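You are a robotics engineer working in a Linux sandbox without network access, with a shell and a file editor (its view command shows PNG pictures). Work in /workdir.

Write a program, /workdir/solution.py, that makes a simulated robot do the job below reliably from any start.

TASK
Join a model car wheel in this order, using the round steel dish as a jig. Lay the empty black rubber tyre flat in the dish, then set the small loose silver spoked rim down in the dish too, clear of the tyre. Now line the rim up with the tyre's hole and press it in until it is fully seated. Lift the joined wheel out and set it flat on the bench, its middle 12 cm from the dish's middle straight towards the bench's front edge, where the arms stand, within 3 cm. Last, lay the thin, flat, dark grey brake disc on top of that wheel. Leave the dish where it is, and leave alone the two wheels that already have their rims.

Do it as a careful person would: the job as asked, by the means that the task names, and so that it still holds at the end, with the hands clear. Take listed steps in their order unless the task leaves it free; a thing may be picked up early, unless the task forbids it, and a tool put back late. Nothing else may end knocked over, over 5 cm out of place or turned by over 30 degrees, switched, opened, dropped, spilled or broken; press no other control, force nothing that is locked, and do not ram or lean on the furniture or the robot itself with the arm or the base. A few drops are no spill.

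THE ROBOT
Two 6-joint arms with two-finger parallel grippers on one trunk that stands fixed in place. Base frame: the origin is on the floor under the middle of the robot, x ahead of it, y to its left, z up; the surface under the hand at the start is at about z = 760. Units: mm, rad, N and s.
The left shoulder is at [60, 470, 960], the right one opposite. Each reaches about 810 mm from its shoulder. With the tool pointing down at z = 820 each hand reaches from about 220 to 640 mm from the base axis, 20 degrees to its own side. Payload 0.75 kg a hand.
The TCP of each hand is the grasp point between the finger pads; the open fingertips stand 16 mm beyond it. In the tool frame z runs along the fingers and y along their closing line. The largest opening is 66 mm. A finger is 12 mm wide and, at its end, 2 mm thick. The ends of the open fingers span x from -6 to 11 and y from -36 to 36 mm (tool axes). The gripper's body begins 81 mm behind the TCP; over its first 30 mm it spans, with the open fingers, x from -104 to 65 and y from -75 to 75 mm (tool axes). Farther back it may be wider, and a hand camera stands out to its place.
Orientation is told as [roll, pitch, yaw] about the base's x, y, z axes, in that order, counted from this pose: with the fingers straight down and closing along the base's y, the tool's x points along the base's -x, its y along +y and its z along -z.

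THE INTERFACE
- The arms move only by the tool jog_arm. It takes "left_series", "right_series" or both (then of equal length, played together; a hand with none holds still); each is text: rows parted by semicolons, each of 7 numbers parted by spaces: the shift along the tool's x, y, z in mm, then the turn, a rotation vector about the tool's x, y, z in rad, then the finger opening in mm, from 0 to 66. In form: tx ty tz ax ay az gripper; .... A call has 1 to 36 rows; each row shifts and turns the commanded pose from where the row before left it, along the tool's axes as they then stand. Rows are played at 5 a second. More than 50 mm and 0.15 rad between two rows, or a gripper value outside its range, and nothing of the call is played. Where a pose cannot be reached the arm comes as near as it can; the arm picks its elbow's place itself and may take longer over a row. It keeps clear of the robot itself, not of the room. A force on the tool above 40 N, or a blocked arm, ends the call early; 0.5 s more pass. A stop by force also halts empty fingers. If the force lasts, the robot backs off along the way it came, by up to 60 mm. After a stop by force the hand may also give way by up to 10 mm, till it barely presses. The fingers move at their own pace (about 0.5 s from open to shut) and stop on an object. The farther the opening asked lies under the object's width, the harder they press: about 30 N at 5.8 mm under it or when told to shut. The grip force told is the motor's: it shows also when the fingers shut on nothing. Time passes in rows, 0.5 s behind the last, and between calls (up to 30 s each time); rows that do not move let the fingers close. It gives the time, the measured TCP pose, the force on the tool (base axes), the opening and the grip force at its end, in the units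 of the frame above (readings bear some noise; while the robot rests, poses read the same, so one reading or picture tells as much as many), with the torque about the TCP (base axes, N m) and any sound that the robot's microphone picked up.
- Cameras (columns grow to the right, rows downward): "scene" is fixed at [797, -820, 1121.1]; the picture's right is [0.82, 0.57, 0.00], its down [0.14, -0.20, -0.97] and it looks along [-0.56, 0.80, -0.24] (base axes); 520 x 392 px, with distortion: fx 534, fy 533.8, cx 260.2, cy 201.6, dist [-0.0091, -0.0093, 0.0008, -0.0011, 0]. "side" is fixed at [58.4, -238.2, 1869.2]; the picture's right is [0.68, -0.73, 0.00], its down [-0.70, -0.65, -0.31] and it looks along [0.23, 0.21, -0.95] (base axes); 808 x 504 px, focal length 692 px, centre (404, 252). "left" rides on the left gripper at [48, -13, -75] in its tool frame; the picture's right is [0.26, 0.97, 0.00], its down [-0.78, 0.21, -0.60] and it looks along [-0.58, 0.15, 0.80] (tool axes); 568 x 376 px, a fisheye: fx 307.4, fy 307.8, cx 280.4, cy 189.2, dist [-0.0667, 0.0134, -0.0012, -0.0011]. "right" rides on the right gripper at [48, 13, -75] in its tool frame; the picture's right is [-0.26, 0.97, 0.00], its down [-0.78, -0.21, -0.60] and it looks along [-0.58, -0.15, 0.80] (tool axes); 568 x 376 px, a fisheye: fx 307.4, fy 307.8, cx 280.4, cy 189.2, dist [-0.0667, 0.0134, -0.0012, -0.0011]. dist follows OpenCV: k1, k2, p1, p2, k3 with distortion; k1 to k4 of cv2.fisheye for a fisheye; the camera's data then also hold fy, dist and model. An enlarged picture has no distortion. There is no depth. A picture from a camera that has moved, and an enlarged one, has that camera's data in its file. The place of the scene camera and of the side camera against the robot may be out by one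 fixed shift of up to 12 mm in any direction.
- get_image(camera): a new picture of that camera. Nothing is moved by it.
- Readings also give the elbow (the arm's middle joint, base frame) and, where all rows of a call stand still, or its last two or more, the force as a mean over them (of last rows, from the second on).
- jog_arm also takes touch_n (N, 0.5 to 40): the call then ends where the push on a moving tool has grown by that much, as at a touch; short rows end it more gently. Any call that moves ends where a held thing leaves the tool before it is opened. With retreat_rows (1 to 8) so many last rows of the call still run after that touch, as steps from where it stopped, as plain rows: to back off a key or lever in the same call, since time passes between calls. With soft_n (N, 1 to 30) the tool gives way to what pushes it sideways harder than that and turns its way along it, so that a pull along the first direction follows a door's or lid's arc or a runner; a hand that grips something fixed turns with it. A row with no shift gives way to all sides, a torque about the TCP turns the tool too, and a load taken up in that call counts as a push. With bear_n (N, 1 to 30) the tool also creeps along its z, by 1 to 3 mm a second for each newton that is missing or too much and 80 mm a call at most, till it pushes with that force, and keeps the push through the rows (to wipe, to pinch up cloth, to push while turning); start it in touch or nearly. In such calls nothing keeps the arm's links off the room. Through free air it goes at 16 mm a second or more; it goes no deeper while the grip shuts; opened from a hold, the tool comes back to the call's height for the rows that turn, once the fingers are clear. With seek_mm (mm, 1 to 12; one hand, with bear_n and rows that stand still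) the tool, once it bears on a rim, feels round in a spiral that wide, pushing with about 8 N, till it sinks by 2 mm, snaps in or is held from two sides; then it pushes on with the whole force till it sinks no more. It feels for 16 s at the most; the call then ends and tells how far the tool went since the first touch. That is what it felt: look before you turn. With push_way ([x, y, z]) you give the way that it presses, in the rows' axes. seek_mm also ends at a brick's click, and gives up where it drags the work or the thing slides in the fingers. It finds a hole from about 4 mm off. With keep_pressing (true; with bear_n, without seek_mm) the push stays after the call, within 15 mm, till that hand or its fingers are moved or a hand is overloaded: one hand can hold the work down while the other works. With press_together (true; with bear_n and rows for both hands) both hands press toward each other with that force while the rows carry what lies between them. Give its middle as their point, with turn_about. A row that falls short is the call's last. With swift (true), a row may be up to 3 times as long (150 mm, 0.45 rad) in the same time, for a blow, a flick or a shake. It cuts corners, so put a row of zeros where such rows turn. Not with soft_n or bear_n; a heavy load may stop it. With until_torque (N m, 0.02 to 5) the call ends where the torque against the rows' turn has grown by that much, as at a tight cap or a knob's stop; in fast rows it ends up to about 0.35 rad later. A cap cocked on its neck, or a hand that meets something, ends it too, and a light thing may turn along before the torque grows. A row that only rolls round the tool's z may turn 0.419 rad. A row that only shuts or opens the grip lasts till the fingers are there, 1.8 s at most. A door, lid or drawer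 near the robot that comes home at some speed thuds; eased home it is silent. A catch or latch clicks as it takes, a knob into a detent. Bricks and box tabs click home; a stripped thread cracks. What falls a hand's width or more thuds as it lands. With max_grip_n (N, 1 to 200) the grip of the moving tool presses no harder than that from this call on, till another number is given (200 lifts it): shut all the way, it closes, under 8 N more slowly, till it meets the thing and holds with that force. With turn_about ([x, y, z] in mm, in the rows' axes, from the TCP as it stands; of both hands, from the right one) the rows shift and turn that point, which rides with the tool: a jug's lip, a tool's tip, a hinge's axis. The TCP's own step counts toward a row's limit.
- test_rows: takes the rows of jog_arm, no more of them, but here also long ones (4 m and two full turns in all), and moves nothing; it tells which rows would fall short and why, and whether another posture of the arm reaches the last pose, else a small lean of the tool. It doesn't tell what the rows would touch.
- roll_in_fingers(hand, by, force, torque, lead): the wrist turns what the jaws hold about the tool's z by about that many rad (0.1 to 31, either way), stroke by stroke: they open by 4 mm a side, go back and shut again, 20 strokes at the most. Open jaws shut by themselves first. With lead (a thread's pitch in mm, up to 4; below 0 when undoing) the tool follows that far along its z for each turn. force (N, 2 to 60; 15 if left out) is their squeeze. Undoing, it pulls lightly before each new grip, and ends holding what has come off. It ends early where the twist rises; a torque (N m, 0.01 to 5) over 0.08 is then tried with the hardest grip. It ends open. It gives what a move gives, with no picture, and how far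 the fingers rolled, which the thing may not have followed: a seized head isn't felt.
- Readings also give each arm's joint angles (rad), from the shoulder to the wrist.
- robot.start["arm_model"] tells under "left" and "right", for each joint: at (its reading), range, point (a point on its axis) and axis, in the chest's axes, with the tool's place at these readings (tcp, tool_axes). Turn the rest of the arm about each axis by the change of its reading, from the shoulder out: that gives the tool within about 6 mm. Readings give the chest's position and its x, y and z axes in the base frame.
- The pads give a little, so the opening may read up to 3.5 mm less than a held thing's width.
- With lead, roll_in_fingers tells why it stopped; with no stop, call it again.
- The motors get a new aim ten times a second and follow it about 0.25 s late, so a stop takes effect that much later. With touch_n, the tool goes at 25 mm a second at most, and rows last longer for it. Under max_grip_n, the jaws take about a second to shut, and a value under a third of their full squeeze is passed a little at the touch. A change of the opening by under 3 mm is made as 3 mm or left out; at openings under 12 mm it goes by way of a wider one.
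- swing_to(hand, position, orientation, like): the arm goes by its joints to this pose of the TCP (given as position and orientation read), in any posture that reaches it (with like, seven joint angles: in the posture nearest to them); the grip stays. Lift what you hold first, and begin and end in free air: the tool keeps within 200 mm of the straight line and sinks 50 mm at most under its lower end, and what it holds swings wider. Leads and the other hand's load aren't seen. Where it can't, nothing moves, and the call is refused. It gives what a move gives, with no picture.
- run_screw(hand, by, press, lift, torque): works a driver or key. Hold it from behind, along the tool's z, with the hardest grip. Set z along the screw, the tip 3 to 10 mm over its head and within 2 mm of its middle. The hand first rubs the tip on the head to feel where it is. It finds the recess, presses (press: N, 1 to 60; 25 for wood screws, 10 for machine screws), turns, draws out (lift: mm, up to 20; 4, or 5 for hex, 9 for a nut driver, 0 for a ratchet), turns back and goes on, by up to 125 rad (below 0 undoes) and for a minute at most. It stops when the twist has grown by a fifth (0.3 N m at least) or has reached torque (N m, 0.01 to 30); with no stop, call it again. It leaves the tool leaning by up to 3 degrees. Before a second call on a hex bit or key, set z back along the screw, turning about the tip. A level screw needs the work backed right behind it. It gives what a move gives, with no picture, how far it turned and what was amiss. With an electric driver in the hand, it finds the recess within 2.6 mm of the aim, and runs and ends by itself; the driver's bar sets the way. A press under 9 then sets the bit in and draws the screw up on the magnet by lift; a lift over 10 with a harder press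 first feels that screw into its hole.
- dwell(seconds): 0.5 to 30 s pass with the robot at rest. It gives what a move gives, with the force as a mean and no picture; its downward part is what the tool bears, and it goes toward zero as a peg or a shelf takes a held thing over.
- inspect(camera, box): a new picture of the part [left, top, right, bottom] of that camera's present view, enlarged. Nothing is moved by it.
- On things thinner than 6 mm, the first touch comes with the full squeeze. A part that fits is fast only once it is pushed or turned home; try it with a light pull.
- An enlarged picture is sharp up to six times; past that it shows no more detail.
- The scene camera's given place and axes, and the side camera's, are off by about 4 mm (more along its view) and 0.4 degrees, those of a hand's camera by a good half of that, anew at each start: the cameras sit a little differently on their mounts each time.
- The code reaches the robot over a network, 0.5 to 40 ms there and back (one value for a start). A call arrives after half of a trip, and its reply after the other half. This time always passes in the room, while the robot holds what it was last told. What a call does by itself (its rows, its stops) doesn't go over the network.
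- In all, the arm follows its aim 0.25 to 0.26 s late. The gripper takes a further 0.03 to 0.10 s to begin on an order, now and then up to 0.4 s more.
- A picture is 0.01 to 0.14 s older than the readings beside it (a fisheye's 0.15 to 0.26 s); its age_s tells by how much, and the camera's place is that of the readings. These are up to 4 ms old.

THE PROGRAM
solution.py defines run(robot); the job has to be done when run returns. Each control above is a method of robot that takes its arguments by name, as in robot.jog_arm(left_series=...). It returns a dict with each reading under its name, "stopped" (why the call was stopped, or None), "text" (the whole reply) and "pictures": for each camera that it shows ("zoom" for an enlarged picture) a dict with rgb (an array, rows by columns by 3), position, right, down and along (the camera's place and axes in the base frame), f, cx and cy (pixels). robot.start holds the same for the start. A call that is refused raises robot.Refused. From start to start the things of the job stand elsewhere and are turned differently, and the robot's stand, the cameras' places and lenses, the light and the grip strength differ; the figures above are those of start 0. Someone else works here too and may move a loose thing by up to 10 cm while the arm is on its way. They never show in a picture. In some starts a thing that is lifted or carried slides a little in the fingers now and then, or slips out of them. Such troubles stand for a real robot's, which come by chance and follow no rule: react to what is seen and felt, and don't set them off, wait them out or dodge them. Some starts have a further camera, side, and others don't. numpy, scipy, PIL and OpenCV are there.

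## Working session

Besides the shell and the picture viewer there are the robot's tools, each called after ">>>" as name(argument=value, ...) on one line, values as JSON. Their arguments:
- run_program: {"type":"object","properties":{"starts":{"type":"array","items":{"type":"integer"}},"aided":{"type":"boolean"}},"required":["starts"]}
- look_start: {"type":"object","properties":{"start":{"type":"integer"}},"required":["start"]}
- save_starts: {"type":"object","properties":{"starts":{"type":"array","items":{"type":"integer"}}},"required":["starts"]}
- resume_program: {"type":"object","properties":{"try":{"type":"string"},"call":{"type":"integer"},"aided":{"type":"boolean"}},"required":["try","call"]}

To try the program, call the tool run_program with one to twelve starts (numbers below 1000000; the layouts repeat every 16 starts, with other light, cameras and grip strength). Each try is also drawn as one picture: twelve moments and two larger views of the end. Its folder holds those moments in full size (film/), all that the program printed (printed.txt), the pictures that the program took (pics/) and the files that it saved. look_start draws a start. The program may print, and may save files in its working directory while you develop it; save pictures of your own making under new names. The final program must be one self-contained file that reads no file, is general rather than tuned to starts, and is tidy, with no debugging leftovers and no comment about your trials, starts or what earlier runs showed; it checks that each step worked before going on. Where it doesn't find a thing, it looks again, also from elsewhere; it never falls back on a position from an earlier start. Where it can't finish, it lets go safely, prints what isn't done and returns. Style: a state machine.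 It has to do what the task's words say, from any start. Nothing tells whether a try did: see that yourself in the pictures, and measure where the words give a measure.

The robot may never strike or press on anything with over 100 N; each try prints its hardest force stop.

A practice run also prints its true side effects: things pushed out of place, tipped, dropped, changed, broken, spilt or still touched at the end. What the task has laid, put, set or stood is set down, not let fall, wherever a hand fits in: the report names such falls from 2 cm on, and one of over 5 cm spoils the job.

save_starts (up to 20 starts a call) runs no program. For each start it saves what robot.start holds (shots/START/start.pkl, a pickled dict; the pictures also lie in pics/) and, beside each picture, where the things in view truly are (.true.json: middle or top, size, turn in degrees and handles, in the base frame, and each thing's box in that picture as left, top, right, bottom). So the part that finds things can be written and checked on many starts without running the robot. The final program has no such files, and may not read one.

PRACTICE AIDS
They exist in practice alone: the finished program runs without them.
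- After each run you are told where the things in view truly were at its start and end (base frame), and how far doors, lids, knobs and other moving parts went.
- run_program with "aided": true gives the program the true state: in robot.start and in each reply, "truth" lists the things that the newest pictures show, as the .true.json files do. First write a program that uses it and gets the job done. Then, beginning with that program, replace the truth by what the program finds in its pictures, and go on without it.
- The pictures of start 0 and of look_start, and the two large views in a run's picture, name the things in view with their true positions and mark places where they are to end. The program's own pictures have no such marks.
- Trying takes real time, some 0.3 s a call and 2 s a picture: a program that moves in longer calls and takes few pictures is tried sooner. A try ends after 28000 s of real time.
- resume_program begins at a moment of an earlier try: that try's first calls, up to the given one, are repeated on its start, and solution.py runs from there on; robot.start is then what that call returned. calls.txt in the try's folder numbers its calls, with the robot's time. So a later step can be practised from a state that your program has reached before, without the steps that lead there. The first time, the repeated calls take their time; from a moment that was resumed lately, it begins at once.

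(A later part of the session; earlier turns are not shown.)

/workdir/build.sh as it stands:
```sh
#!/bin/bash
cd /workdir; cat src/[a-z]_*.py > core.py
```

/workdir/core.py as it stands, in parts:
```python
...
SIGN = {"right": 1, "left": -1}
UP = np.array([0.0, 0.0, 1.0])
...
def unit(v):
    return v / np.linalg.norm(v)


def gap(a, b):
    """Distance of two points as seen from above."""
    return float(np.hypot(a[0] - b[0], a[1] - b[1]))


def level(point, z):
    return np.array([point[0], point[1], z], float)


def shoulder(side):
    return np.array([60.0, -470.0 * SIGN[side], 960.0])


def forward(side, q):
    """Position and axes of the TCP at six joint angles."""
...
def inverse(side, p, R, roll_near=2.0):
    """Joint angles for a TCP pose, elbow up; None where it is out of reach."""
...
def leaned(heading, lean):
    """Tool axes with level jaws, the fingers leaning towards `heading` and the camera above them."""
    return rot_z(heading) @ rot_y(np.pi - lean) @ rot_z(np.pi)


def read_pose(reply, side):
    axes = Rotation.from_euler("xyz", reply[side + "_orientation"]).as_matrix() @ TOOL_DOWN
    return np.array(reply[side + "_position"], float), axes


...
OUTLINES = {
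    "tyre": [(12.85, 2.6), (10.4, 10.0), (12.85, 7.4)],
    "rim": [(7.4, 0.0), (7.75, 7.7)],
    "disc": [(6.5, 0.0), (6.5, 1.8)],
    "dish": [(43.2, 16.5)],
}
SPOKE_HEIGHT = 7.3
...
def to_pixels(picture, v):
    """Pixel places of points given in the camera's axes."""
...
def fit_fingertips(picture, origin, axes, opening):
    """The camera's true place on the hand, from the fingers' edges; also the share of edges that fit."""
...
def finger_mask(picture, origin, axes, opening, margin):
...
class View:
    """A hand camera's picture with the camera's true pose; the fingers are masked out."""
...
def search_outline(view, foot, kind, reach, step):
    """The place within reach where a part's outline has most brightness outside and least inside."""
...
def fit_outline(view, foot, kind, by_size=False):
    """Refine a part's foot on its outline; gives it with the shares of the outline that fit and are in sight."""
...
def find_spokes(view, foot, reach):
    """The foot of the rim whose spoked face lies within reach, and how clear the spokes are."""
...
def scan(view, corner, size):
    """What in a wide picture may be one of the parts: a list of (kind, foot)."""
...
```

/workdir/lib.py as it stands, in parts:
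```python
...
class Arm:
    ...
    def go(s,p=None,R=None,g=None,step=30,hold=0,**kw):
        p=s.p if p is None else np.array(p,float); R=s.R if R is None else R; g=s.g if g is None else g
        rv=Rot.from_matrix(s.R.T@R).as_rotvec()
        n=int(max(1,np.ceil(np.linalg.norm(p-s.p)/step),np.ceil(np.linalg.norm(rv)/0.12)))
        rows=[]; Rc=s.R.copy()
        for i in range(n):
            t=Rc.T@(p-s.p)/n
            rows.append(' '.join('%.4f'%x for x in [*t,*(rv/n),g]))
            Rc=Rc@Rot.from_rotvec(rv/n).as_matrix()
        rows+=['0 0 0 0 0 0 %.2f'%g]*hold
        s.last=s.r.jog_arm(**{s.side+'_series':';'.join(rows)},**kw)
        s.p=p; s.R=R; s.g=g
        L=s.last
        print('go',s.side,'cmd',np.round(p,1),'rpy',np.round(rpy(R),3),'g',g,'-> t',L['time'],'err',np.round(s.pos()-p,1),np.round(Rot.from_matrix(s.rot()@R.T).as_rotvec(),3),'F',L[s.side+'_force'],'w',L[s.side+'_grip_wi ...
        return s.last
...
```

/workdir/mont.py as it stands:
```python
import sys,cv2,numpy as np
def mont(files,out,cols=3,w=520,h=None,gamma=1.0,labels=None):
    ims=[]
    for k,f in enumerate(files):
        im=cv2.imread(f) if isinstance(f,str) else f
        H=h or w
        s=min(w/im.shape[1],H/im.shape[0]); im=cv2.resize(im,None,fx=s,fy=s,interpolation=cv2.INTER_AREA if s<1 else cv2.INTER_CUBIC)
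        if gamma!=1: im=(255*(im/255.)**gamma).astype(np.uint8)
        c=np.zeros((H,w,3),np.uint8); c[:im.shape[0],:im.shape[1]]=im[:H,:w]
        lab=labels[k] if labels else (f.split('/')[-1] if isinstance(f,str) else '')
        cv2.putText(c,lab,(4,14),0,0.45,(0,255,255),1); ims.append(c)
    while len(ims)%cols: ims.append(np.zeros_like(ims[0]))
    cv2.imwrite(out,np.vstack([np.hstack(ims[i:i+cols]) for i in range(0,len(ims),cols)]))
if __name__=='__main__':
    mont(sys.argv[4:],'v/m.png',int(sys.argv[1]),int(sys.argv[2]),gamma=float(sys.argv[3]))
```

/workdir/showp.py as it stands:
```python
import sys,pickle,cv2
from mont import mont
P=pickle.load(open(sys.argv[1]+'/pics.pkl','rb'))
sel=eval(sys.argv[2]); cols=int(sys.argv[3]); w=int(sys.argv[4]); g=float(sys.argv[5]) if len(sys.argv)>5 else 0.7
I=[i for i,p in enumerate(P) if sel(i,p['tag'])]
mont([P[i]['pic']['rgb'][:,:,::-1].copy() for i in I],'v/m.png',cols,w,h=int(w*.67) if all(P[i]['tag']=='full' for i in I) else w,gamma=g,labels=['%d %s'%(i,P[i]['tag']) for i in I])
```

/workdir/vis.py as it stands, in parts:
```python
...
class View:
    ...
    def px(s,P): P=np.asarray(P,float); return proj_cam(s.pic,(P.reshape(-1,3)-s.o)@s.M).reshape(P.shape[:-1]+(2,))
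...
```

View /workdir/start0/pics/000_side.png

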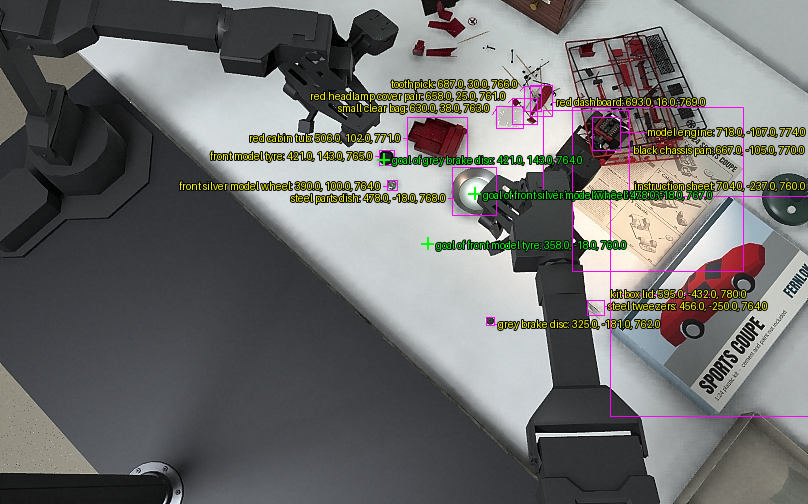

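```bash
cd /workdir && cat > src/c_arm.py <<'E'

# ----------------------------------------------------------------------- arm

DEAD_BAND = np.array([2.3, 20.5, 9.0, 2.0, 4.5, 3.0]) * 1e-3
SAG = np.array([0, -11.0, -2.0, 0, 0, 0]) * 1e-3
WORTH_MOVING = np.array([0.4, 0.4, 3.0, 4.0, 1.2, 8.0]) * 1e-3
FINE_JOINTS = [0, 1, 4]
GRIP = np.array([1.5, 0.0, 16.0])
TIP_HEEL = 3.95
TIPS_BOX = [170, 50, 400, 200]


class Interrupted(Exception):
    """The robot ended a move early."""


def tip_offset(R):
    """From the TCP to the point between the fingertips, level with their lowest corner."""
    return R @ GRIP - TIP_HEEL * abs(R[2, 0]) * UP


class Arm:
    """One arm with its camera. `errors` holds its true joint angles less the read ones, and its stand's shift."""

    def __init__(self, robot, side):
        self.robot, self.side = robot, side
        self.errors = np.zeros(9)
        self.bias, self.way = SAG.copy(), np.zeros(6)
        self.opening = 66.0
        self.note(robot.start)
        self.aim = self.joints.copy()
        p, R = read_pose(robot.start, side)
        picture = robot.start["pictures"][side]
        self.eye = (picture["position"] - p) @ R
        self.eye_axes = R.T @ np.stack([picture["right"], picture["down"], picture["along"]], 1)
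        self.wide = None

    def note(self, reply):
        self.joints = inverse(self.side, *read_pose(reply, self.side), reply[self.side + "_joint angles"][-1])
        self.width = reply[self.side + "_grip_width"]
        self.reply = reply

    def tool(self, joints=None, errors=None):
        errors = self.errors if errors is None else errors
        p, R = forward(self.side, (self.joints if joints is None else joints) + errors[:6])
        return p + errors[6:], R

    def tip(self, joints=None, errors=None):
        p, R = self.tool(joints, errors)
        return p + tip_offset(R)

    def camera(self, joints=None, errors=None):
        p, R = self.tool(joints, errors)
        return p + R @ self.eye, R @ self.eye_axes

    def solve(self, point, R):
        """Joint readings that bring the fingertips to a point; None if that strains the arm."""
        q = inverse(self.side, point - tip_offset(R) - self.errors[6:], R)
        if q is None:
            return None
        q -= self.errors[:6]
        return q if q[2] > 0.6 and q[4] > 0.25 and abs(q[3]) < 1.5 and abs(q[5]) < 2.97 else None

    def bearing(self, point):
        offset = point - shoulder(self.side)
        return np.arctan2(offset[1], offset[0])

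    def grasp_axes(self, point, lean, turn):
        return leaned(self.bearing(point) + SIGN[self.side] * turn, lean)

    def least_lean(self, point, turn):
        """The most upright lean at which the fingertips reach a point and the air above it."""
        for lean in np.radians(np.arange(0, 46, 1.0)):
            R = self.grasp_axes(point, lean, turn)
            if all(self.solve(point + rise * UP, R) is not None for rise in (0, 45)):
                return lean
        return None

    def play(self, aims, rest=1, **options):
        """Send the joints' aims as rows, split where a step is too long for one."""
        rows, start = [], self.aim
        for aim in aims:
            (p0, R0), (p1, R1) = forward(self.side, start), forward(self.side, aim)
            parts = int(max(np.linalg.norm(p1 - p0) / 44, Rotation.from_matrix(R0.T @ R1).magnitude() / 0.13)) + 1
            for part in range(1, parts + 1):
                p1, R1 = forward(self.side, start + (aim - start) * part / parts)
                rows.append([*((p1 - p0) @ R0), *Rotation.from_matrix(R0.T @ R1).as_rotvec(), self.opening])
                p0, R0 = p1, R1
            start = aim
        rows += [[0] * 6 + [self.opening]] * rest
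        self.aim, self.wide = start, None
        for first in range(0, len(rows), 36):
            text = ";".join(" ".join(f"{x:.6f}" for x in row) for row in rows[first:first + 36])
            self.note(self.robot.jog_arm(**{self.side + "_series": text}, **options))
            if self.reply["stopped"]:
                raise Interrupted(self.reply["stopped"])

    def follow(self, path, learn=True):
        """Run through joint angles, each joint aimed past the dead band of its friction."""
        aims, aim, start, reached = [], self.aim, self.joints, self.joints
        for q in path:
            moves = np.abs(q - reached) > np.where(np.sign(q - reached) == self.way, 0, WORTH_MOVING)
            self.way = np.where(moves, np.sign(q - reached), self.way)
            aim = np.where(moves, q + self.bias + self.way * DEAD_BAND, aim)
            reached = np.where(moves, q, reached)
            aims.append(aim)
        self.play(aims)
        if learn:
            slid = (self.joints - start) * self.way > 0.003
            self.bias += 0.7 * slid * (self.aim - self.joints - self.way * DEAD_BAND - self.bias)

    def go(self, point, R=None, pace=25.0, learn=True):
        """Take the fingertips along a straight line, at about `pace` mm a row, easing in at the end."""
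        start, R0 = self.tip(), self.tool()[1]
        R = R0 if R is None else R
        goal = self.solve(point, R)
        if goal is None:
            raise Trouble(f"the {self.side} hand can't reach {np.round(point)}")
        count = int(max(np.linalg.norm(point - start) / pace, np.abs(goal - self.joints).max() / 0.12) * 1.4) + 2
        path = []
        for share in np.sin(np.linspace(0, np.pi / 2, count + 1)[1:]):
            q = self.joints + (goal - self.joints) * share
            for _ in range(2):
                q = q + self.fine_step(start + (point - start) * share - self.tip(q), q)
            path.append(q)
        self.follow(path, learn)

    def fine_step(self, shift, q):
        """The turns of waist, shoulder and wrist that shift the fingertips by a small step."""
        tip = self.tip(q)
        slopes = np.stack([self.tip(q + 1e-3 * np.eye(6)[j]) - tip for j in FINE_JOINTS], 1) / 1e-3
        step = np.zeros(6)
        step[FINE_JOINTS] = np.linalg.solve(slopes, shift)
        return step

    def nudge(self, shift):
        step = self.fine_step(shift, self.joints)
        moves = np.abs(step) > WORTH_MOVING
        reverse = self.joints + step + self.bias + 0.8 * np.sign(step) * DEAD_BAND
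        aim = np.where(np.sign(step) == self.way, self.aim + step, reverse)
        self.way = np.where(moves, np.sign(step), self.way)
        self.play([np.where(moves, aim, self.aim)])

    def set_fingers(self, opening, rest=4, **options):
        self.opening = float(np.clip(opening, 0, 66))
        self.play([], rest, **options)

    def view_of(self, picture):
        hidden = finger_mask(picture, self.eye, self.eye_axes, self.width, 1.2)
        return View(picture, *self.camera(), hidden)

    def look(self):
        """The wide view from where the hand stands."""
        if self.wide is None:
            self.wide = self.robot.get_image(camera=self.side)["pictures"][self.side]
            self.lens = self.wide
        return self.view_of(self.wide)

    def zoom(self, point, radius):
        """An enlarged view round a point; None where the point lies outside the picture."""
        origin, axes = self.camera()
        lens = self.robot.start["pictures"][self.side]
        u, v = to_pixels(lens, (point - origin) @ axes)
        height, width = lens["rgb"].shape[:2]
        half = min(max(40, radius * lens["f"] / np.linalg.norm(point - origin)), u, v, width - u, height - v)
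        if half < 25:
            return None
        box = [int(x) for x in (u - half, v - half, u + half, v + half)]
        return self.view_of(self.robot.inspect(camera=self.side, box=box)["pictures"]["zoom"])

    def find_eye(self):
        """Measure where the camera sits on the hand; tells whether the fingertips showed clearly."""
        picture = self.robot.inspect(camera=self.side, box=TIPS_BOX)["pictures"]["zoom"]
        eye, share = fit_fingertips(picture, self.eye, self.eye_axes, self.width)
        if share > 0.6:
            self.eye = eye
        return share > 0.6


class Trouble(Exception):
    """A step went wrong; the job looks again at how things stand."""
E
cat > src/d_map.py <<'E'

# ----------------------------------------------------------------------- map

BENCH = 760.0
ERROR_SPREAD = np.array([0.01, 0.012, 0.012, 0.04, 0.04, 0.05, 5.0, 5.0, 5.0])


def mark_height(kind):
    return SPOKE_HEIGHT if kind == "rim" else np.mean([h for _, h in OUTLINES[kind]])


class Mark:
    """A part at one resting place."""

    def __init__(self, kind, foot):
        self.kind, self.foot = kind, np.array(foot, float)


class Map:
    """Fits the arms' errors and the parts' places together to all that was seen and felt."""

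    def __init__(self, arms):
        self.arms, self.sightings, self.touches = list(arms), [], []

    def sight(self, arm, view, mark, foot, spread):
        ray = unit((foot + mark_height(mark.kind) * UP - view.origin) @ view.axes)
        self.sightings.append((arm, arm.joints, mark, ray, spread))

    def touch(self, arm, z):
        self.touches.append((arm, arm.joints, z))

    def fit(self):
        """Updates arms and marks; gives each sighting's miss in mm."""
        marks = list({id(s[2]): s[2] for s in self.sightings}.values())
        split = 9 * len(self.arms)

        def misses(x):
            errors = dict(zip(self.arms, x[:split].reshape(-1, 9) * ERROR_SPREAD))
            places = dict(zip(marks, x[split:].reshape(-1, 2)))
            cameras, sights = {}, []
            for arm, joints, mark, ray, _ in self.sightings:
                if id(joints) not in cameras:
                    cameras[id(joints)] = arm.camera(joints, errors[arm])
                origin, axes = cameras[id(joints)]
                v = (level(places[mark], mark.foot[2] + mark_height(mark.kind)) - origin) @ axes
                sights.append(v - ray * (v @ ray))
            return np.array(sights), np.array([arm.tip(q, errors[arm])[2] - z for arm, q, z in self.touches])

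        def cost(x, scale):
            sights, touches = misses(x)
            sights = sights / np.array([s[4] for s in self.sightings])[:, None]
            size = np.maximum((sights ** 2).sum(1, keepdims=True), 1e-9) / scale ** 2
            return np.r_[(sights * np.sqrt(np.log1p(size) / size)).ravel(), np.arcsinh(touches / 0.5), x[:split]]

        x = np.concatenate([arm.errors / ERROR_SPREAD for arm in self.arms] + [m.foot[:2] for m in marks])
        for scale in (10.0, 2.0):
            x = least_squares(cost, x, args=(scale,), max_nfev=12, ftol=1e-4).x
        for arm, errors in zip(self.arms, x[:split].reshape(-1, 9)):
            arm.errors = errors * ERROR_SPREAD
        for mark, place in zip(marks, x[split:].reshape(-1, 2)):
            mark.foot[:2] = place
        return np.linalg.norm(misses(x)[0], axis=1)
E
cat > dev.py <<'E'
import pickle,copy,numpy as np,sys
np.set_printoptions(linewidth=200,suppress=True,precision=2)
N=dict(tyre='front model tyre',rim='front silver model wheel',dish='steel parts dish',disc='grey brake disc')
class Proxy:
    """logs every call"""
    def __init__(s,robot,n0=0):
        s._r=robot; s.start=robot.start; s.Refused=robot.Refused; s.log=[]; s.pics=[]; s.n=n0; s.tag=''; s.truth={}; s.arms={}
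        s._t(robot.start); s.out=open('log.txt','w')
    def _t(s,r):
        for t in r.get('truth') or []:
            for k,n in N.items():
                if t['name']==n: s.truth[k]=t
    def T(s,k): return np.array(s.truth[k]['centre'],float)
    def say(s,*a): print('[%d]'%s.n,*a,file=s.out,flush=True)
    def __getattr__(s,name):
        if name.startswith('__'): raise AttributeError(name)
        f=getattr(s._r,name)
        def call(**kw):
            r=f(**kw); s.n+=1; s._t(r)
            e=dict(n=s.n,name=name,kw=kw,tag=s.tag,r={k:v for k,v in r.items() if k not in('pictures','truth')},truth=copy.deepcopy(s.truth))
            s.log.append(e)
            for c,p in (r.get('pictures') or {}).items():
                a=s.arms.get(kw.get('camera'))
                st=dict(joints=a.joints,errors=a.errors.copy(),eye=a.eye.copy(),eye_axes=a.eye_axes,width=a.width,side=a.side) if a else None
                s.pics.append(dict(pic=p,tag='%d %s'%(s.n,s.tag),n=s.n,arm=st,truth=e['truth']))
            return r
        return call
    def save(s):
        pickle.dump(s.log,open('log.pkl','wb')); pickle.dump(s.pics,open('pics.pkl','wb'))
def dump(obj,px,name):
    class P(pickle.Pickler):
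        def persistent_id(self,o): return 'robot' if o is px else None
    with open(name,'wb') as f: P(f).dump((obj,px.n,px.start,px.truth))
def load(px,name):
    class U(pickle.Unpickler):
        def persistent_load(self,p): return px
    obj,px.n,px.start,px.truth=U(open(name,'rb')).load(); return obj
E
./build.sh; cat > t_ba.py <<'E'
import pickle,glob,json,time
from core import *
from dev import N
from vis import mount
class Rb: pass
np.set_printoptions(linewidth=200,suppress=True,precision=1)
for s in (3,4,6,13):
    P=pickle.load(open(f'runs/006_start{s}/pics.pkl','rb')); T={}
    rb=Rb(); rb.start=pickle.load(open(f'shots/{s}/start.pkl','rb'))
    for f in glob.glob(f'shots/{s}/pics/*.true.json'):
        for t in json.load(open(f))['things']: T[t['name']]=t
    arms=[Arm(rb,'left'),Arm(rb,'right')]; M=Map(arms); marks={k:Mark(k,level(T[N[k]]['centre'],760)) for k in N}
    for base,A in zip((0,22),arms):
        A.eye,q=fit_fingertips(P[base+3]['pic'],A.eye,A.eye_axes,40)
        for i in range(8,22):
            p=P[base+i]; A.note(p['r']); v=A.view_of(p['pic'])
            for k,f in scan(v,np.array([200,-350,760.]),(440,740)):
                if k!='rim' and gap(f,marks[k].foot)<28: M.sight(A,v,marks[k],f,0.4)
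            if i==12:
                t0=time.time(); r=M.fit(); print(s,A.side,len(r),'%.1fs'%(time.time()-t0),'med %.2f max %.2f'%(np.median(r),r.max()),A.errors[:6]*57.3,A.errors[6:]); e5=A.errors.copy()
        r=M.fit(); print(s,A.side,len(r),'med %.2f max %.2f'%(np.median(r),r.max()),A.errors[:6]*57.3,A.errors[6:],{k:(m.foot-T[N[k]]['centre'])[:2] for k,m in marks.items() if k!='rim'})
        d=marks['dish'].foot; q=A.solve(d,A.grasp_axes(d,A.least_lean(d,.3),.3)); print('   lean',A.least_lean(d,.3)*57.3,'5 views vs 14',A.tip(q,e5)-A.tip(q))
E
python3 t_ba.py
```

```text
3 left 10 0.1s med 0.11 max 0.26 [-0.  -0.1 -0.   0.2 -0.4  1. ] [0.  0.  0.2]
3 left 24 med 0.26 max 0.55 [-0.  -0.2 -0.1  0.3 -0.2  1.1] [ 0.  -0.  -1.3] {'tyre': array([ 1. , -0.6]), 'dish': array([ 0.4, -0.8]), 'disc': array([ 0.4, -0.9])}
   lean 21.001546889247766 5 views vs 14 [0.6 0.2 0.2]
3 right 32 0.2s med 0.21 max 0.58 [ 0.8  0.  -0.1 -3.1 -0.3 -1.2] [-2.6  0.7 -0.5]
3 right 52 med 0.23 max 0.65 [ 0.7  0.2 -0.3 -3.1 -0.2 -1.3] [-2.5  0.8  0.1] {'tyre': array([ 2.2, -2.3]), 'dish': array([ 1.4, -2.6]), 'disc': array([ 1.1, -2.1])}
   lean 3.0002209841782523 5 views vs 14 [-0.2  0.3  0.8]
4 left 10 0.1s med 0.25 max 1.07 [-0.  -0.1  0.4 -4.3  0.5  1.2] [ 0.   0.  -0.5]
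4 left 21 med 0.37 max 1.80 [-0.  -0.   0.5 -3.4  0.6  1.1] [ 0.  -0.  -1.6] {'tyre': array([2.6, 6.9]), 'dish': array([3.1, 9. ]), 'disc': array([5.8, 5.3])}
   lean 11.000810275320259 5 views vs 14 [2.9 1.1 2.2]
4 right 29 0.3s med 0.31 max 2.11 [ 0.4  0.3 -0.3 -1.6  1.7 -2.1] [1.7 0.7 0.2]
4 right 48 med 0.33 max 2.18 [ 0.5  0.3  0.  -1.7  1.7 -2.2] [1.7 1.7 1.4] {'tyre': array([-6.6,  1.5]), 'dish': array([-6.5,  1.9]), 'disc': array([-6.2,  1.3])}
   lean 6.000441968356505 5 views vs 14 [ 1.2 -0.2  0.3]
6 left 10 0.1s med 0.12 max 0.26 [-0.  -0.2  0.1  0.9 -1.2 -5.2] [ 0.  -0.  -1.1]
6 left 23 med 0.18 max 1.09 [-0.  -0.5  0.2  0.8 -1.2 -5.2] [ 0.  -0.  -2.6] {'tyre': array([ 1.7, -3.1]), 'dish': array([ 1.1, -3.5]), 'disc': array([ 0.3, -4. ])}
   lean 27.00198885760427 5 views vs 14 [-0.5  0.  -0.5]
6 right 34 0.2s med 0.24 max 1.01 [ 0.3  0.4 -0.3 -1.7 -0.7  0.3] [-1.4  0.2 -0.2]
6 right 56 med 0.24 max 0.98 [ 0.4  0.3 -0.4 -1.8 -0.7  0.4] [-1.7  0.1 -1.2] {'tyre': array([ 3.2, -2.8]), 'dish': array([ 2.5, -2.9]), 'disc': array([ 2.3, -2.8])}
   lean 0.0 5 views vs 14 [-0.1 -0.3 -0.5]
13 left 11 0.1s med 0.16 max 0.28 [-0.  -0.2  0.   1.4 -3.   0.2] [0.  0.  1.1]
13 left 28 med 0.24 max 0.74 [-0.  -0.3 -0.4  1.7 -2.5  0. ] [ 0.   0.  -2.2] {'tyre': array([ 8.1, -5.2]), 'dish': array([ 7.7, -6. ]), 'disc': array([ 8.2, -5.2])}
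   lean 18.001325905069514 5 views vs 14 [0.7 1.  0.8]
13 right 41 0.3s med 0.17 max 0.77 [-0.5 -0.1  0.4  0.5 -0.5 -0.5] [ 2.3 -1.7  1.2]
13 right 60 med 0.23 max 0.76 [-0.5 -0.3  0.1  0.5 -0.4 -0.5] [ 2.2 -2.4 -1.4] {'tyre': array([ 6.2, -2.4]), 'dish': array([ 6. , -3.1]), 'disc': array([ 6.3, -2.5])}
   lean 8.000589291142006 5 views vs 14 [-0.7 -0.5 -0.4]
```

```bash
cd /workdir && cat > ex.py <<'E'
import sys; sys.path.insert(0,'/workdir')
from core import *
from dev import *
class X: pass
def measure(A,kind,guess,reach):
    v=A.zoom(guess+5*UP,OUTLINES[kind][0][0]+reach+5)
    if v is None: return None,None,0
    if kind=='rim': f,q=find_spokes(v,guess,reach); return v,f,q
    f,q,sn=fit_outline(v,search_outline(v,guess,kind,reach,0.7),kind); return v,f,q/max(sn,.01)
def survey(x,A):
    px=x.px; m=SIGN[A.side]; y0=x.marks['rim'].foot[1]-100
    first=True
    for P in ((370,y0-m*90,880),(450,y0-m*60,860),(430,y0+m*20,910),(350,y0+m*40,870),(380,y0-m*20,840)):
        P=np.array(P,float); A.opening=40; A.go(P,A.grasp_axes(P,A.least_lean(P,.3)+.08,.3),pace=40)
        if first: A.set_fingers(40,2); px.say('eye',A.find_eye(),A.eye); first=False
        v=A.look(); seen=[]
        for k,f in scan(v,np.array([200,-350,760.]),(440,740)):
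            if k!='rim' and gap(f,x.marks[k].foot)<28: x.M.sight(A,v,x.marks[k],f,0.4); seen.append(k)
        if x.M.sightings: r=x.M.fit()
        v,f,q=measure(A,'rim',x.marks['rim'].foot,10)
        if q>.25: x.M.sight(A,v,x.marks['rim'],f,0.4); seen.append('rim')
        px.say('survey',seen,'%.2f'%q,A.tip()-P)
    r=x.M.fit(); px.say('fit',np.median(r),r.max(),A.errors[:6]*57.3,A.errors[6:],{k:(m.foot-px.T(k))[:2] for k,m in x.marks.items()})
def settle(x,A,P,tol=.6,n=5):
    for i in range(n):
        e=P-A.tip()
        x.px.say(' settle',e)
        if np.linalg.norm(e)<tol: break
        A.nudge(e)
def down(x,A,P,deeper=6):
    "to the touch"
    stall=0
    for i in range(20):
        t=A.tip(); e=P-t; A.nudge(np.r_[e[:2]*.8,-2.0]); d=t[2]-A.tip()[2]
        x.px.say(' down',A.tip()-P,'%.2f'%d,A.reply[A.side+'_force'],(A.aim-A.joints)*1000)
        stall=stall+1 if d<.6 else 0
        if stall>=2 or A.tip()[2]<P[2]-deeper: break
    return stall>=2
def pick(x,A,kind,lean,turn=.3,w=None):
    px=x.px; mk=x.marks[kind]; D=2*OUTLINES[kind][-1][0]; A.opening=w or D+12
    R=A.grasp_axes(mk.foot,lean,turn)
    for h in (40,14):
        A.go(mk.foot+h*UP,R); px.say('hover',h,A.tip()-mk.foot-h*UP)
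        v,f,q=measure(A,kind,mk.foot,6); px.say('see',kind,f-mk.foot,'%.2f'%q)
        x.M.sight(A,v,mk,f,.2); x.M.fit()
    A.go(mk.foot+5*UP,R); px.say('low',A.tip()-mk.foot)
    if down(x,A,mk.foot): x.M.touch(A,mk.foot[2]); x.M.fit(); px.say('touch',A.tip()-mk.foot)
    v,f,q=measure(A,kind,mk.foot,3); px.say('at',f-A.tip(),'%.2f'%q,px.T(kind))
    A.set_fingers(D-4); px.say('grip',A.width,A.reply[A.side+'_finger_force'],px.T(kind),A.tip()-mk.foot)
    A.go(level(A.tip(),mk.foot[2]+28),R,pace=10); px.say('lifted',A.width,px.T(kind),A.tip())
    v,f,q=measure(A,kind,A.tip(),4); px.say('held',f-A.tip(),'%.2f'%q,px.T(kind))
def put(x,A,kind,P,lean,turn=.3,extra=6):
    px=x.px; R=A.grasp_axes(P,lean,turn)
    A.go(level(P,788),R,pace=20); px.say('over',A.tip()-level(P,788),A.width,px.T(kind))
    A.go(P+5*UP,R,pace=10); down(x,A,P); px.say('set',A.tip()-P,px.T(kind))
    A.set_fingers(A.width+extra+1); A.go(level(A.tip(),800),R,pace=10)
    v,f,q=measure(A,kind,P,4); px.say('put',f-P,'%.2f'%q,px.T(kind),px.truth[kind].get('tilt'),px.T('dish'))
    x.marks[kind]=Mark(kind,f); x.M.sight(A,v,x.marks[kind],f,.2)
def setup(px):
    x=X(); x.px=px; x.L=Arm(px,'left'); x.R=Arm(px,'right'); px.arms=dict(left=x.L,right=x.R); x.M=Map([x.L,x.R])
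    x.marks={k:Mark(k,level(px.T(k),760)) for k in N}
    return x
def park(A):
    P=np.array([330,-SIGN[A.side]*350,900.]); A.go(P,A.grasp_axes(P,0,.3),pace=40)
E
cat > solution.py <<'E'
import sys; sys.path.insert(0,'/workdir')
from ex import *
def run(robot):
    px=Proxy(robot)
    try:
        x=setup(px); A=x.L; park(x.R); survey(x,A)
        dish=x.marks['dish'].foot; lean=A.least_lean(dish+[10,-10,0],.3); px.say('lean',lean*57.3)
        u=A.grasp_axes(dish,0,.3)[:,0]
        px.tag='tyre'; pick(x,A,'tyre',lean); put(x,A,'tyre',dish+11*u+UP,lean)
        px.tag='rim'; pick(x,A,'rim',lean); put(x,A,'rim',dish-15*u+UP,lean)
        dump(x,px,'state.pkl')
    finally: px.save()
E
python3 -c "
import pickle
for s in range(16):
    import json,glob
    T={}
    for f in glob.glob(f'shots/{s}/pics/*.true.json'):
        for t in json.load(open(f))['things']: T[t['name']]=t
    from dev import N
    print(s,{k:T[n]['centre'][:2] if n in T else None for k,n in N.items()})
"
```

```text
0 {'tyre': [421.0, 143.0], 'rim': [390.0, 100.0], 'dish': [478.0, -18.0], 'disc': [325.0, -181.0]}
1 {'tyre': [284.0, 70.0], 'rim': [390.0, 100.0], 'dish': [490.0, -72.0], 'disc': [436.0, -157.0]}
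2 {'tyre': [378.0, -34.0], 'rim': [390.0, 100.0], 'dish': [486.0, -30.0], 'disc': [386.0, -180.0]}
3 {'tyre': [397.0, 60.0], 'rim': [390.0, 100.0], 'dish': [482.0, -41.0], 'disc': [346.0, -178.0]}
4 {'tyre': [352.0, 19.0], 'rim': [390.0, 100.0], 'dish': [473.0, -11.0], 'disc': [347.0, -200.0]}
5 {'tyre': [352.0, 95.0], 'rim': [390.0, 200.0], 'dish': [475.0, 29.0], 'disc': [411.0, -92.0]}
6 {'tyre': [363.0, 20.0], 'rim': [390.0, 100.0], 'dish': [483.0, -64.0], 'disc': [304.0, -171.0]}
7 {'tyre': [348.0, 143.0], 'rim': [390.0, 100.0], 'dish': [476.0, -78.0], 'disc': [386.0, -187.0]}
8 {'tyre': [342.0, 35.0], 'rim': [390.0, 150.0], 'dish': [465.0, 24.0], 'disc': [367.0, -185.0]}
9 {'tyre': [378.0, 44.0], 'rim': [390.0, 200.0], 'dish': [484.0, 23.0], 'disc': [296.0, -30.0]}
10 {'tyre': [306.0, 134.0], 'rim': [390.0, 200.0], 'dish': [466.0, 49.0], 'disc': [399.0, -153.0]}
11 {'tyre': [418.0, -16.0], 'rim': [440.0, 150.0], 'dish': [538.0, -13.0], 'disc': [342.0, -112.0]}
12 {'tyre': [351.0, 3.0], 'rim': [390.0, 100.0], 'dish': [489.0, -39.0], 'disc': [334.0, -204.0]}
13 {'tyre': [359.0, -5.0], 'rim': [390.0, 150.0], 'dish': [481.0, -21.0], 'disc': [380.0, 35.0]}
14 {'tyre': [379.0, -73.0], 'rim': [390.0, 100.0], 'dish': [470.0, -60.0], 'disc': [429.0, -231.0]}
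15 {'tyre': [394.0, 119.0], 'rim': [390.0, 200.0], 'dish': [487.0, 33.0], 'disc': [368.0, -89.0]}
```

>>> run_program(starts=[4], aided=true)

```text
start 4: the program ran to its end; ended at 75 s after 62 calls; force stops 0; side effects: none; picture: runs/007_start4/film.png
truly, at the start (base frame, mm): front model tyre middle [352.0, 19.0, 765.0], turned -127.0 degrees; steel parts dish middle [473.0, -11.0, 768.0], turned -90.0 degrees; front silver model wheel middle [390.0, 100.0, 764.0], turned -90.0 degrees; bench front strip top [315.0, 50.0, 760.0], turned -90.0 degrees; grey brake disc middle [347.0, -200.0, 762.0], turned 117.0 degrees; steel tweezers middle [456.0, -250.0, 764.0], turned -90.0 degrees; tweezers leaf middle [452.0, -250.0, 763.0], turned to -0.0 degrees (shut 0.0, open 4.0); red cabin tub middle [506.0, 103.0, 771.0], turned -70.0 degrees; black chassis pan middle [667.0, -105.0, 770.0], turned -90.0 degrees; small clear bag middle [630.0, 38.0, 763.0]; red headlamp cover pair middle [658.0, 26.0, 761.0], turned -99.0 degrees; red car seat middle [625.0, 251.0, 771.0], turned -150.0 degrees; instruction sheet middle [704.0, -237.0, 760.0], its own corners [[576.0, -146.0, 760.0], [575.0, -328.0, 760.0], [832.0, -328.0, 760.0], [833.0, -147.0, 760.0]], 100% lying open; model engine middle [718.0, -107.0, 774.0], turned -90.0 degrees; kit box lid middle [595.0, -432.0, 780.0], turned 0.0 degrees; left-hand red intake duct middle [647.0, 215.0, 765.0], turned -52.0 degrees
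truly, at the end (base frame, mm): front model tyre middle [476.0, -24.0, 769.0], turned -120.0 degrees; steel parts dish middle [472.0, -13.0, 768.0], turned -90.0 degrees; front silver model wheel middle [467.0, 1.0, 768.0], turned -93.0 degrees; bench front strip top [315.0, 50.0, 760.0], turned -90.0 degrees; grey brake disc middle [347.0, -200.0, 762.0], turned 117.0 degrees; red cabin tub middle [506.0, 103.0, 771.0], turned -70.0 degrees; small clear bag middle [630.0, 38.0, 763.0]; red headlamp cover pair middle [658.0, 26.0, 761.0], turned -99.0 degrees; tweezers leaf middle [452.0, -250.0, 763.0], turned to -0.0 degrees (shut 0.0, open 4.0); toothpick middle [687.0, 30.0, 766.0], turned -171.0 degrees; black chassis pan middle [667.0, -105.0, 770.0], turned -90.0 degrees; steel tweezers middle [456.0, -250.0, 764.0], turned -90.0 degrees; red dashboard middle [693.0, 16.0, 769.0], turned -169.0 degrees; toothpick middle [698.0, 86.0, 761.0], turned -100.0 degrees; black rear subframe middle [727.0, 41.0, 762.0], turned -110.0 degrees; black exhaust manifold middle [724.0, 30.0, 761.0], turned -80.0 degrees
truly, parts that move: tweezers leaf turns from 0 (shut) to 4 (open) degrees: -0 at the start, -0 to -0 on the way, -0 at the end
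```

```bash
cd /workdir && cat runs/007_start4/log.txt; python3 showp.py runs/007_start4 "lambda i,t:'tyre' in t or 'rim' in t" 5 360 0.8
```

```text
[4] eye True [ 44.81 -13.54 -70.55]
[6] survey ['tyre', 'rim'] 0.77 [-0.02 -0.22  0.15]
[9] survey ['tyre', 'rim'] 0.83 [-0.68  2.92 -7.61]
[12] survey ['tyre', 'disc', 'dish', 'rim'] 0.72 [4.61 6.79 4.33]
[15] survey ['tyre', 'dish'] 0.00 [4.13 2.08 1.99]
[18] survey ['tyre'] 0.09 [-0.6   1.16 -3.2 ]
[18] fit 0.22855682360086702 0.4607859252929145 [-0.   -0.03  0.43 -4.13  1.06  1.46] [ 0.    0.   -2.76] {'tyre': array([ 4.19, 11.41]), 'rim': array([ 1.6 , 12.35]), 'dish': array([ 4.18, 13.49]), 'disc': array([ 8.65, 11.13])}
[18] lean 14.001031259498511
[19] hover 40 [-0.27  0.6   1.33]
[20] see tyre [-1.86 -0.29  0.  ] 0.65
[21] hover 14 [ 0.93  1.   -1.18]
[22] see tyre [ 0.56 -0.03  0.  ] 0.52
[23] low [-0.49  0.85  4.39]
[24]  down [-1.05 -0.73  2.33] 2.06 [1.7, -1.0, 5.7] [ 2.43 11.47  7.78 -0.38 -9.18  0.65]
[25]  down [-0.18 -0.15  0.77] 1.56 [-0.8, 0.7, 5.0] [-2.26 13.41  5.6   5.99 -6.39 -7.58]
[26]  down [-0.87  0.14 -1.13] 1.90 [-1.3, 1.0, 5.9] [-2.23 14.62  3.72  2.63 -7.12 -4.44]
[27]  down [-0.72 -0.   -1.25] 0.12 [-3.0, 3.0, 10.2] [ -2.17  18.84   3.14  -0.31 -11.52   1.62]
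[28]  down [-0.52  0.03 -1.25] -0.00 [-5.3, 6.6, 13.1] [ -2.4   22.31   5.01  -0.37 -19.39   3.86]
[28] touch [-0.4  -0.06 -0.48]
[29] at [ 1.12 -0.99  0.48] 0.48 [352.  19. 765.]
[30] grip 25.4 31.7 [350.  18. 765.] [-1.73 -1.12 -0.6 ]
[31] lifted 25.4 [351.  15. 796.] [352.68  24.56 790.39]
[32] held [ 0.28 -0.71  0.  ] 0.79 [351.  15. 796.]
[33] over [-1.22 -1.52 -1.91] 25.4 [476. -23. 792.]
[35]  down [-0.32  0.69  2.5 ] 0.11 [-6.3, 9.0, 7.1] [  0.99   9.39  13.52   6.54 -13.74  -7.14]
[36]  down [-0.53 -0.92  2.56] -0.05 [-8.2, 8.3, 7.7] [  0.13  11.7   15.4    2.71 -16.17  -9.86]
[36] set [-0.53 -0.92  2.56] [477. -22. 769.]
[39] put [-0.11 -2.03  0.  ] 0.61 [476. -23. 769.] 0 [473. -12. 768.]
[40] hover 40 [-2.26  2.3   3.01]
[41] see rim [ 0.67 -0.57  0.  ] 0.84
[42] hover 14 [-0.84 -0.25  0.03]
[43] see rim [ 0.83 -0.41  0.  ] 0.48
[44] low [ 1.6  -1.67  6.39]
[45]  down [ 0.24 -0.19  3.93] 2.46 [-6.0, 7.1, 3.3] [ 1.21 13.77  0.12  0.22 -0.45 -4.93]
[46]  down [-0.54  0.57  1.35] 2.58 [-8.1, 9.9, 4.0] [  1.41  12.93  -0.08  -0.71 -10.34  -3.54]
[47]  down [ 1.43 -0.4  -0.33] 1.68 [-3.3, 4.0, 3.3] [  1.51  10.89   5.21   3.64 -11.71  -4.86]
[48]  down [ 1.59 -1.31 -0.16] -0.17 [-0.4, -0.1, 4.5] [ 2.77 15.14  4.37 -2.07 -6.94 -3.65]
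[49]  down [ 1.18 -1.07 -1.24] 1.08 [0.3, 1.7, 5.3] [ 2.28 16.37  5.06 -0.86  3.03 -3.1 ]
[50]  down [ 0.01 -0.41 -1.34] 0.10 [-7.0, 6.9, 5.5] [ 2.55 19.67  7.32 -2.97 -4.71 -1.51]
[51]  down [ 0.01 -0.52 -1.44] 0.10 [-1.6, 3.3, 10.8] [  2.39  23.66   7.65  -2.92 -10.24  -1.69]
[51] touch [ 0.   -0.51 -1.11]
[52] at [0.72 0.22 1.11] 0.47 [390. 100. 764.]
[53] grip 14.2 17.0 [387.  99. 764.] [-2.14 -2.47 -1.2 ]
[54] lifted 14.2 [386. 101. 792.] [387.01 110.15 786.94]
[55] held [0.06 0.62 0.  ] 0.45 [386. 101. 792.]
[56] over [ 1.14  0.89 -3.48] 14.2 [468.   4. 789.]
[58]  down [ 0.53 -0.18  2.73] -0.00 [1.0, -1.6, 8.0] [  1.23   7.14  21.97   5.19 -19.54  -8.24]
[59]  down [ 1.25 -1.1   2.61] 0.12 [5.2, -4.0, 8.7] [  1.11  10.53  20.43   4.55 -12.95  -7.57]
[59] set [ 1.25 -1.1   2.61] [468.   2. 768.]
[62] put [-0.51 -0.66  0.  ] 0.81 [467.   1. 768.] 0 [472. -13. 768.]
```

View /workdir/v/m.png

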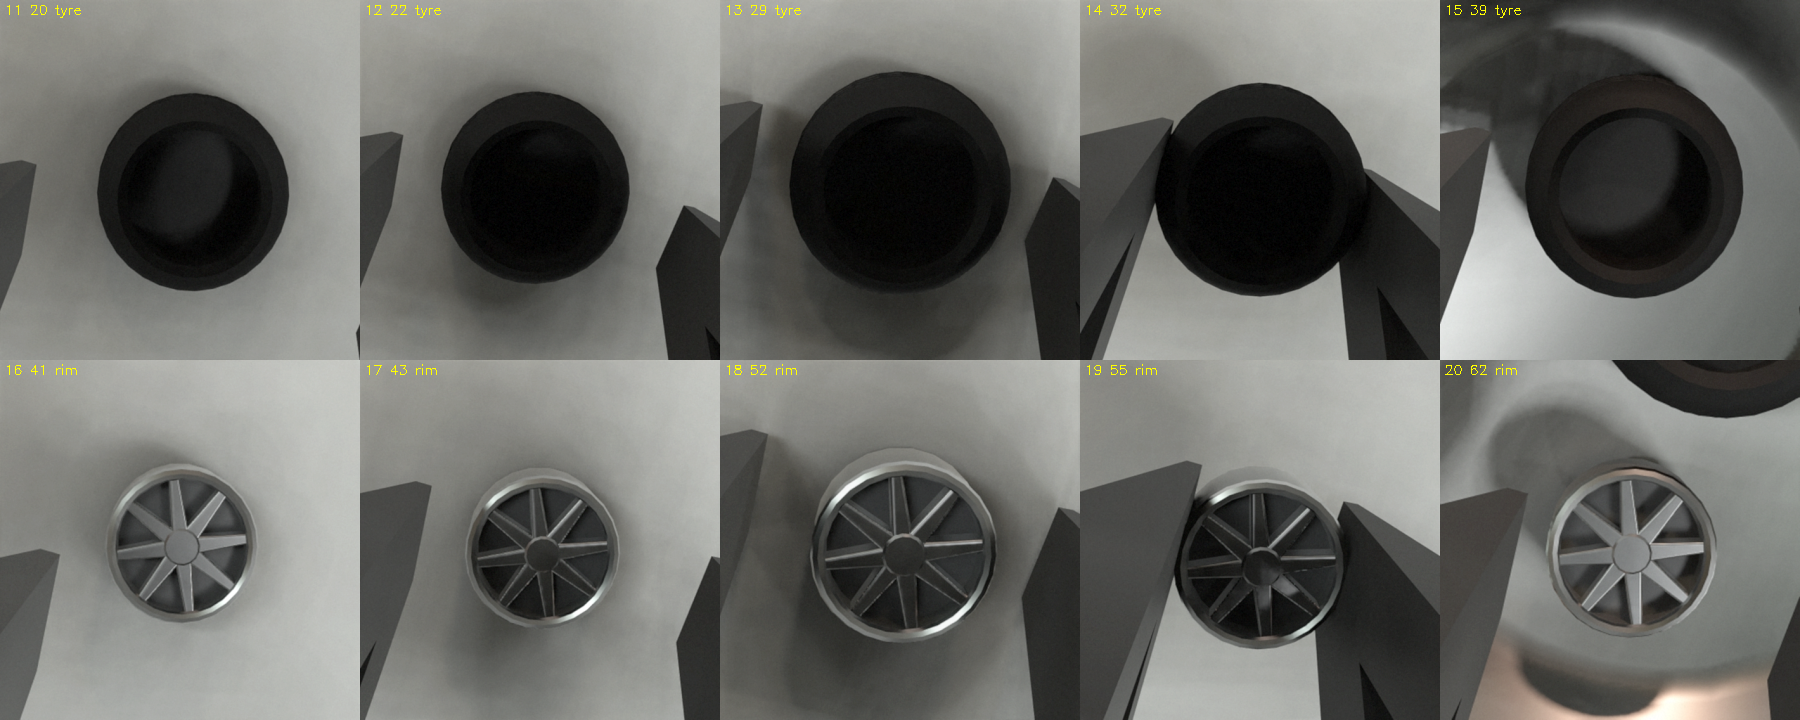

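```bash
cd /workdir && cat > solution.py <<'E'
import sys; sys.path.insert(0,'/workdir')
from ex import *
def run(robot):
    px=Proxy(robot)
    try:
        x=load(px,'/workdir/runs/007_start4/state.pkl'); A=x.L; px.arms=dict(left=x.L,right=x.R)
        lean=np.radians(14); rim=x.marks['rim']; ty=x.marks['tyre']; rim.foot[2]=ty.foot[2]=763.6
        x.M.fit(); R=A.grasp_axes(rim.foot,lean,.3); px.tag='regrip'
        A.opening=24; A.go(rim.foot+14*UP,R); v,f,q=measure(A,'rim',rim.foot,4); px.say('see',f-rim.foot,q)
        A.go(f+6*UP,R,pace=8); settle(x,A,f+3.8*UP)
        A.set_fingers(9); px.say('grip',A.width,A.reply['left_finger_force'],A.tip()-f,px.T('rim'))
        h=A.tip()[2]-f[2]
        A.go(level(A.tip(),785),R,pace=8); px.say('up',A.width,A.tip(),px.T('rim'))
        A.go(level(ty.foot,783),R,pace=8)
        for i in range(3):
            v=A.zoom(ty.foot+10*UP,24); fr,q=find_spokes(v,A.tip()-h*UP,3); ft,q2,sn=fit_outline(v,search_outline(v,ty.foot,'tyre',3,.5),'tyre')
            px.say('over',fr-A.tip(),'%.2f'%q,ft-ty.foot,q2,sn,'est',fr-ft,'true',px.T('rim')-px.T('tyre'))
            off=fr-A.tip(); P=level(ft-off,0)
            if i<2: settle(x,A,level(P,763.6+12.5+h),tol=.5,n=3)
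        px.tag='insert'
        down(x,A,level(P,763.6+h),deeper=2); px.say('in',px.T('rim')-px.T('tyre'),px.T('dish'),A.tip(),A.width)
        A.zoom(ty.foot+10*UP,24)
        dump(x,px,'state1.pkl'); px.say('saved')
        A.set_fingers(22); px.say('open',px.T('rim')-px.T('tyre')); A.go(level(A.tip(),795),R,pace=8); A.zoom(ty.foot+10*UP,24); px.say('off',px.T('rim')-px.T('tyre'),px.truth['rim'],px.truth['tyre'])
        dump(x,px,'state2.pkl'); px.say('saved')
    finally: px.save()
E
```

```text
(no output)
```

>>> resume_program(try="007_start4", call=62, aided=true)

```text
start 4: the program ran to its end; ended at 101 s after 29 calls; force stops 0; side effects: tyre/cap doesn't lie flat; picture: runs/008_start4/film.png
truly, at the start (base frame, mm): front model tyre middle [352.0, 19.0, 765.0], turned -127.0 degrees; steel parts dish middle [473.0, -11.0, 768.0], turned -90.0 degrees; front silver model wheel middle [390.0, 100.0, 764.0], turned -90.0 degrees; bench front strip top [315.0, 50.0, 760.0], turned -90.0 degrees; grey brake disc middle [347.0, -200.0, 762.0], turned 117.0 degrees; steel tweezers middle [456.0, -250.0, 764.0], turned -90.0 degrees; tweezers leaf middle [452.0, -250.0, 763.0], turned to -0.0 degrees (shut 0.0, open 4.0); red cabin tub middle [506.0, 103.0, 771.0], turned -70.0 degrees; black chassis pan middle [667.0, -105.0, 770.0], turned -90.0 degrees; small clear bag middle [630.0, 38.0, 763.0]; red headlamp cover pair middle [658.0, 26.0, 761.0], turned -99.0 degrees; red car seat middle [625.0, 251.0, 771.0], turned -150.0 degrees; instruction sheet middle [704.0, -237.0, 760.0], its own corners [[576.0, -146.0, 760.0], [575.0, -328.0, 760.0], [832.0, -328.0, 760.0], [833.0, -147.0, 760.0]], 100% lying open; model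 engine middle [718.0, -107.0, 774.0], turned -90.0 degrees; kit box lid middle [595.0, -432.0, 780.0], turned 0.0 degrees; left-hand red intake duct middle [647.0, 215.0, 765.0], turned -52.0 degrees
truly, at the end (base frame, mm): front model tyre middle [474.0, -23.0, 769.0], turned -119.0 degrees; steel parts dish middle [472.0, -12.0, 768.0], turned -89.0 degrees; front silver model wheel middle [474.0, -22.0, 775.0], turned -97.0 degrees; bench front strip top [315.0, 50.0, 760.0], turned -90.0 degrees; grey brake disc middle [347.0, -200.0, 762.0], turned 117.0 degrees; red cabin tub middle [506.0, 103.0, 771.0], turned -70.0 degrees; small clear bag middle [630.0, 38.0, 763.0]; red headlamp cover pair middle [658.0, 26.0, 761.0], turned -99.0 degrees; black chassis pan middle [667.0, -105.0, 770.0], turned -90.0 degrees; toothpick middle [687.0, 30.0, 766.0], turned -171.0 degrees; tweezers leaf middle [452.0, -250.0, 763.0], turned to -0.0 degrees (shut 0.0, open 4.0); steel tweezers middle [456.0, -250.0, 764.0], turned -90.0 degrees; red dashboard middle [693.0, 16.0, 769.0], turned -169.0 degrees; toothpick middle [698.0, 86.0, 761.0], turned -100.0 degrees; black rear subframe middle [727.0, 41.0, 762.0], turned -110.0 degrees; black exhaust manifold middle [724.0, 30.0, 761.0], turned -80.0 degrees
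truly, parts that move: tweezers leaf turns from 0 (shut) to 4 (open) degrees: -0 at the start, -0 to -0 on the way, -0 at the end
```

```bash
cd /workdir && cat runs/008_start4/log.txt; python3 showp.py runs/008_start4 "lambda i,t:True" 3 500 0.6
```

```text
[64] see [-0.15 -0.27  0.  ] 0.5818233121696014
[65]  settle [ 1.24 -0.51  0.23]
[66]  settle [ 0.93 -0.21  0.63]
[67]  settle [-0.43  0.41  0.28]
[68]  settle [ 1.19 -1.97  2.15]
[69]  settle [ 0.63 -2.19  1.33]
[71] grip 13.9 32.6 [ 1.83 -1.33  4.33] [468.   0. 769.]
[72] up 13.9 [473.07   7.98 791.35] [470.  -3. 791.]
[74] over [-0.12  0.   -4.33] 0.51 [-0.91 -1.4   0.  ] 0.45 0.6 est [ 1.74  1.89 13.23] true [ 2.  1. 12.]
[74]  settle [-1.74 -1.89 -0.73]
[75]  settle [-1.83  1.07 -0.47]
[76]  settle [ 2.43 -1.55  1.66]
[78] over [-0.09  0.02 -4.33] 0.48 [-2.32 -0.49  0.  ] 0.48333333333333334 0.575 est [-0.49  0.29  9.92] true [0. 0. 8.]
[78]  settle [ 0.49 -0.29  2.58]
[79]  settle [-1.46  1.66 -2.29]
[80]  settle [ 1.67 -1.39  3.27]
[82] over [-0.09  0.1  -4.33] 0.50 [-2.21 -0.45  0.  ] 0.4166666666666667 0.48333333333333334 est [ 1.93 -1.76 15.05] true [ 3. -3. 14.]
[83]  down [ 0.12 -0.25 14.07] 0.99 [-14.3, 14.4, 1.7] [-0.29  5.51 -0.98 -1.97 -1.69  0.25]
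[84]  down [ 2.09 -2.76 13.61] 0.45 [6.3, -7.4, 3.7] [  0.2   -5.63  25.06  -4.57 -19.02   2.52]
[85]  down [-1.37  2.16 10.44] 3.17 [-9.2, 9.8, 1.9] [-0.73 -0.17 12.08  1.1  -8.34  0.83]
[86]  down [-0.02 -0.06 10.19] 0.26 [-17.5, 20.6, 2.2] [  4.36  -5.89  29.6   -2.16 -26.55   1.71]
[87]  down [ 0.22 -0.73  9.79] 0.40 [7.3, -6.0, 6.1] [  3.52  -0.79  24.08  -1.13 -20.71  -0.74]
[87] in [ 1. -1.  8.] [472. -12. 768.] [478.22 -13.7  777.72] 13.9
[88] saved
[89] open [0. 1. 6.]
[91] off [0. 1. 6.] {'name': 'front silver model wheel', 'centre': [474.0, -22.0, 775.0], 'size': [15.0, 15.0, 8.0], 'yaw': -97.0, 'tilt': 29, 'foot_top_z': [767.0, 784.0]} {'name': 'front model tyre', 'centre': [474.0, -23.0, 769.0], 'size': [26.0, 25.0, 10.0], 'yaw': -119.0, 'tilt': 0, 'foot_top_z': [764.0, 774.0]}
[91] saved
```

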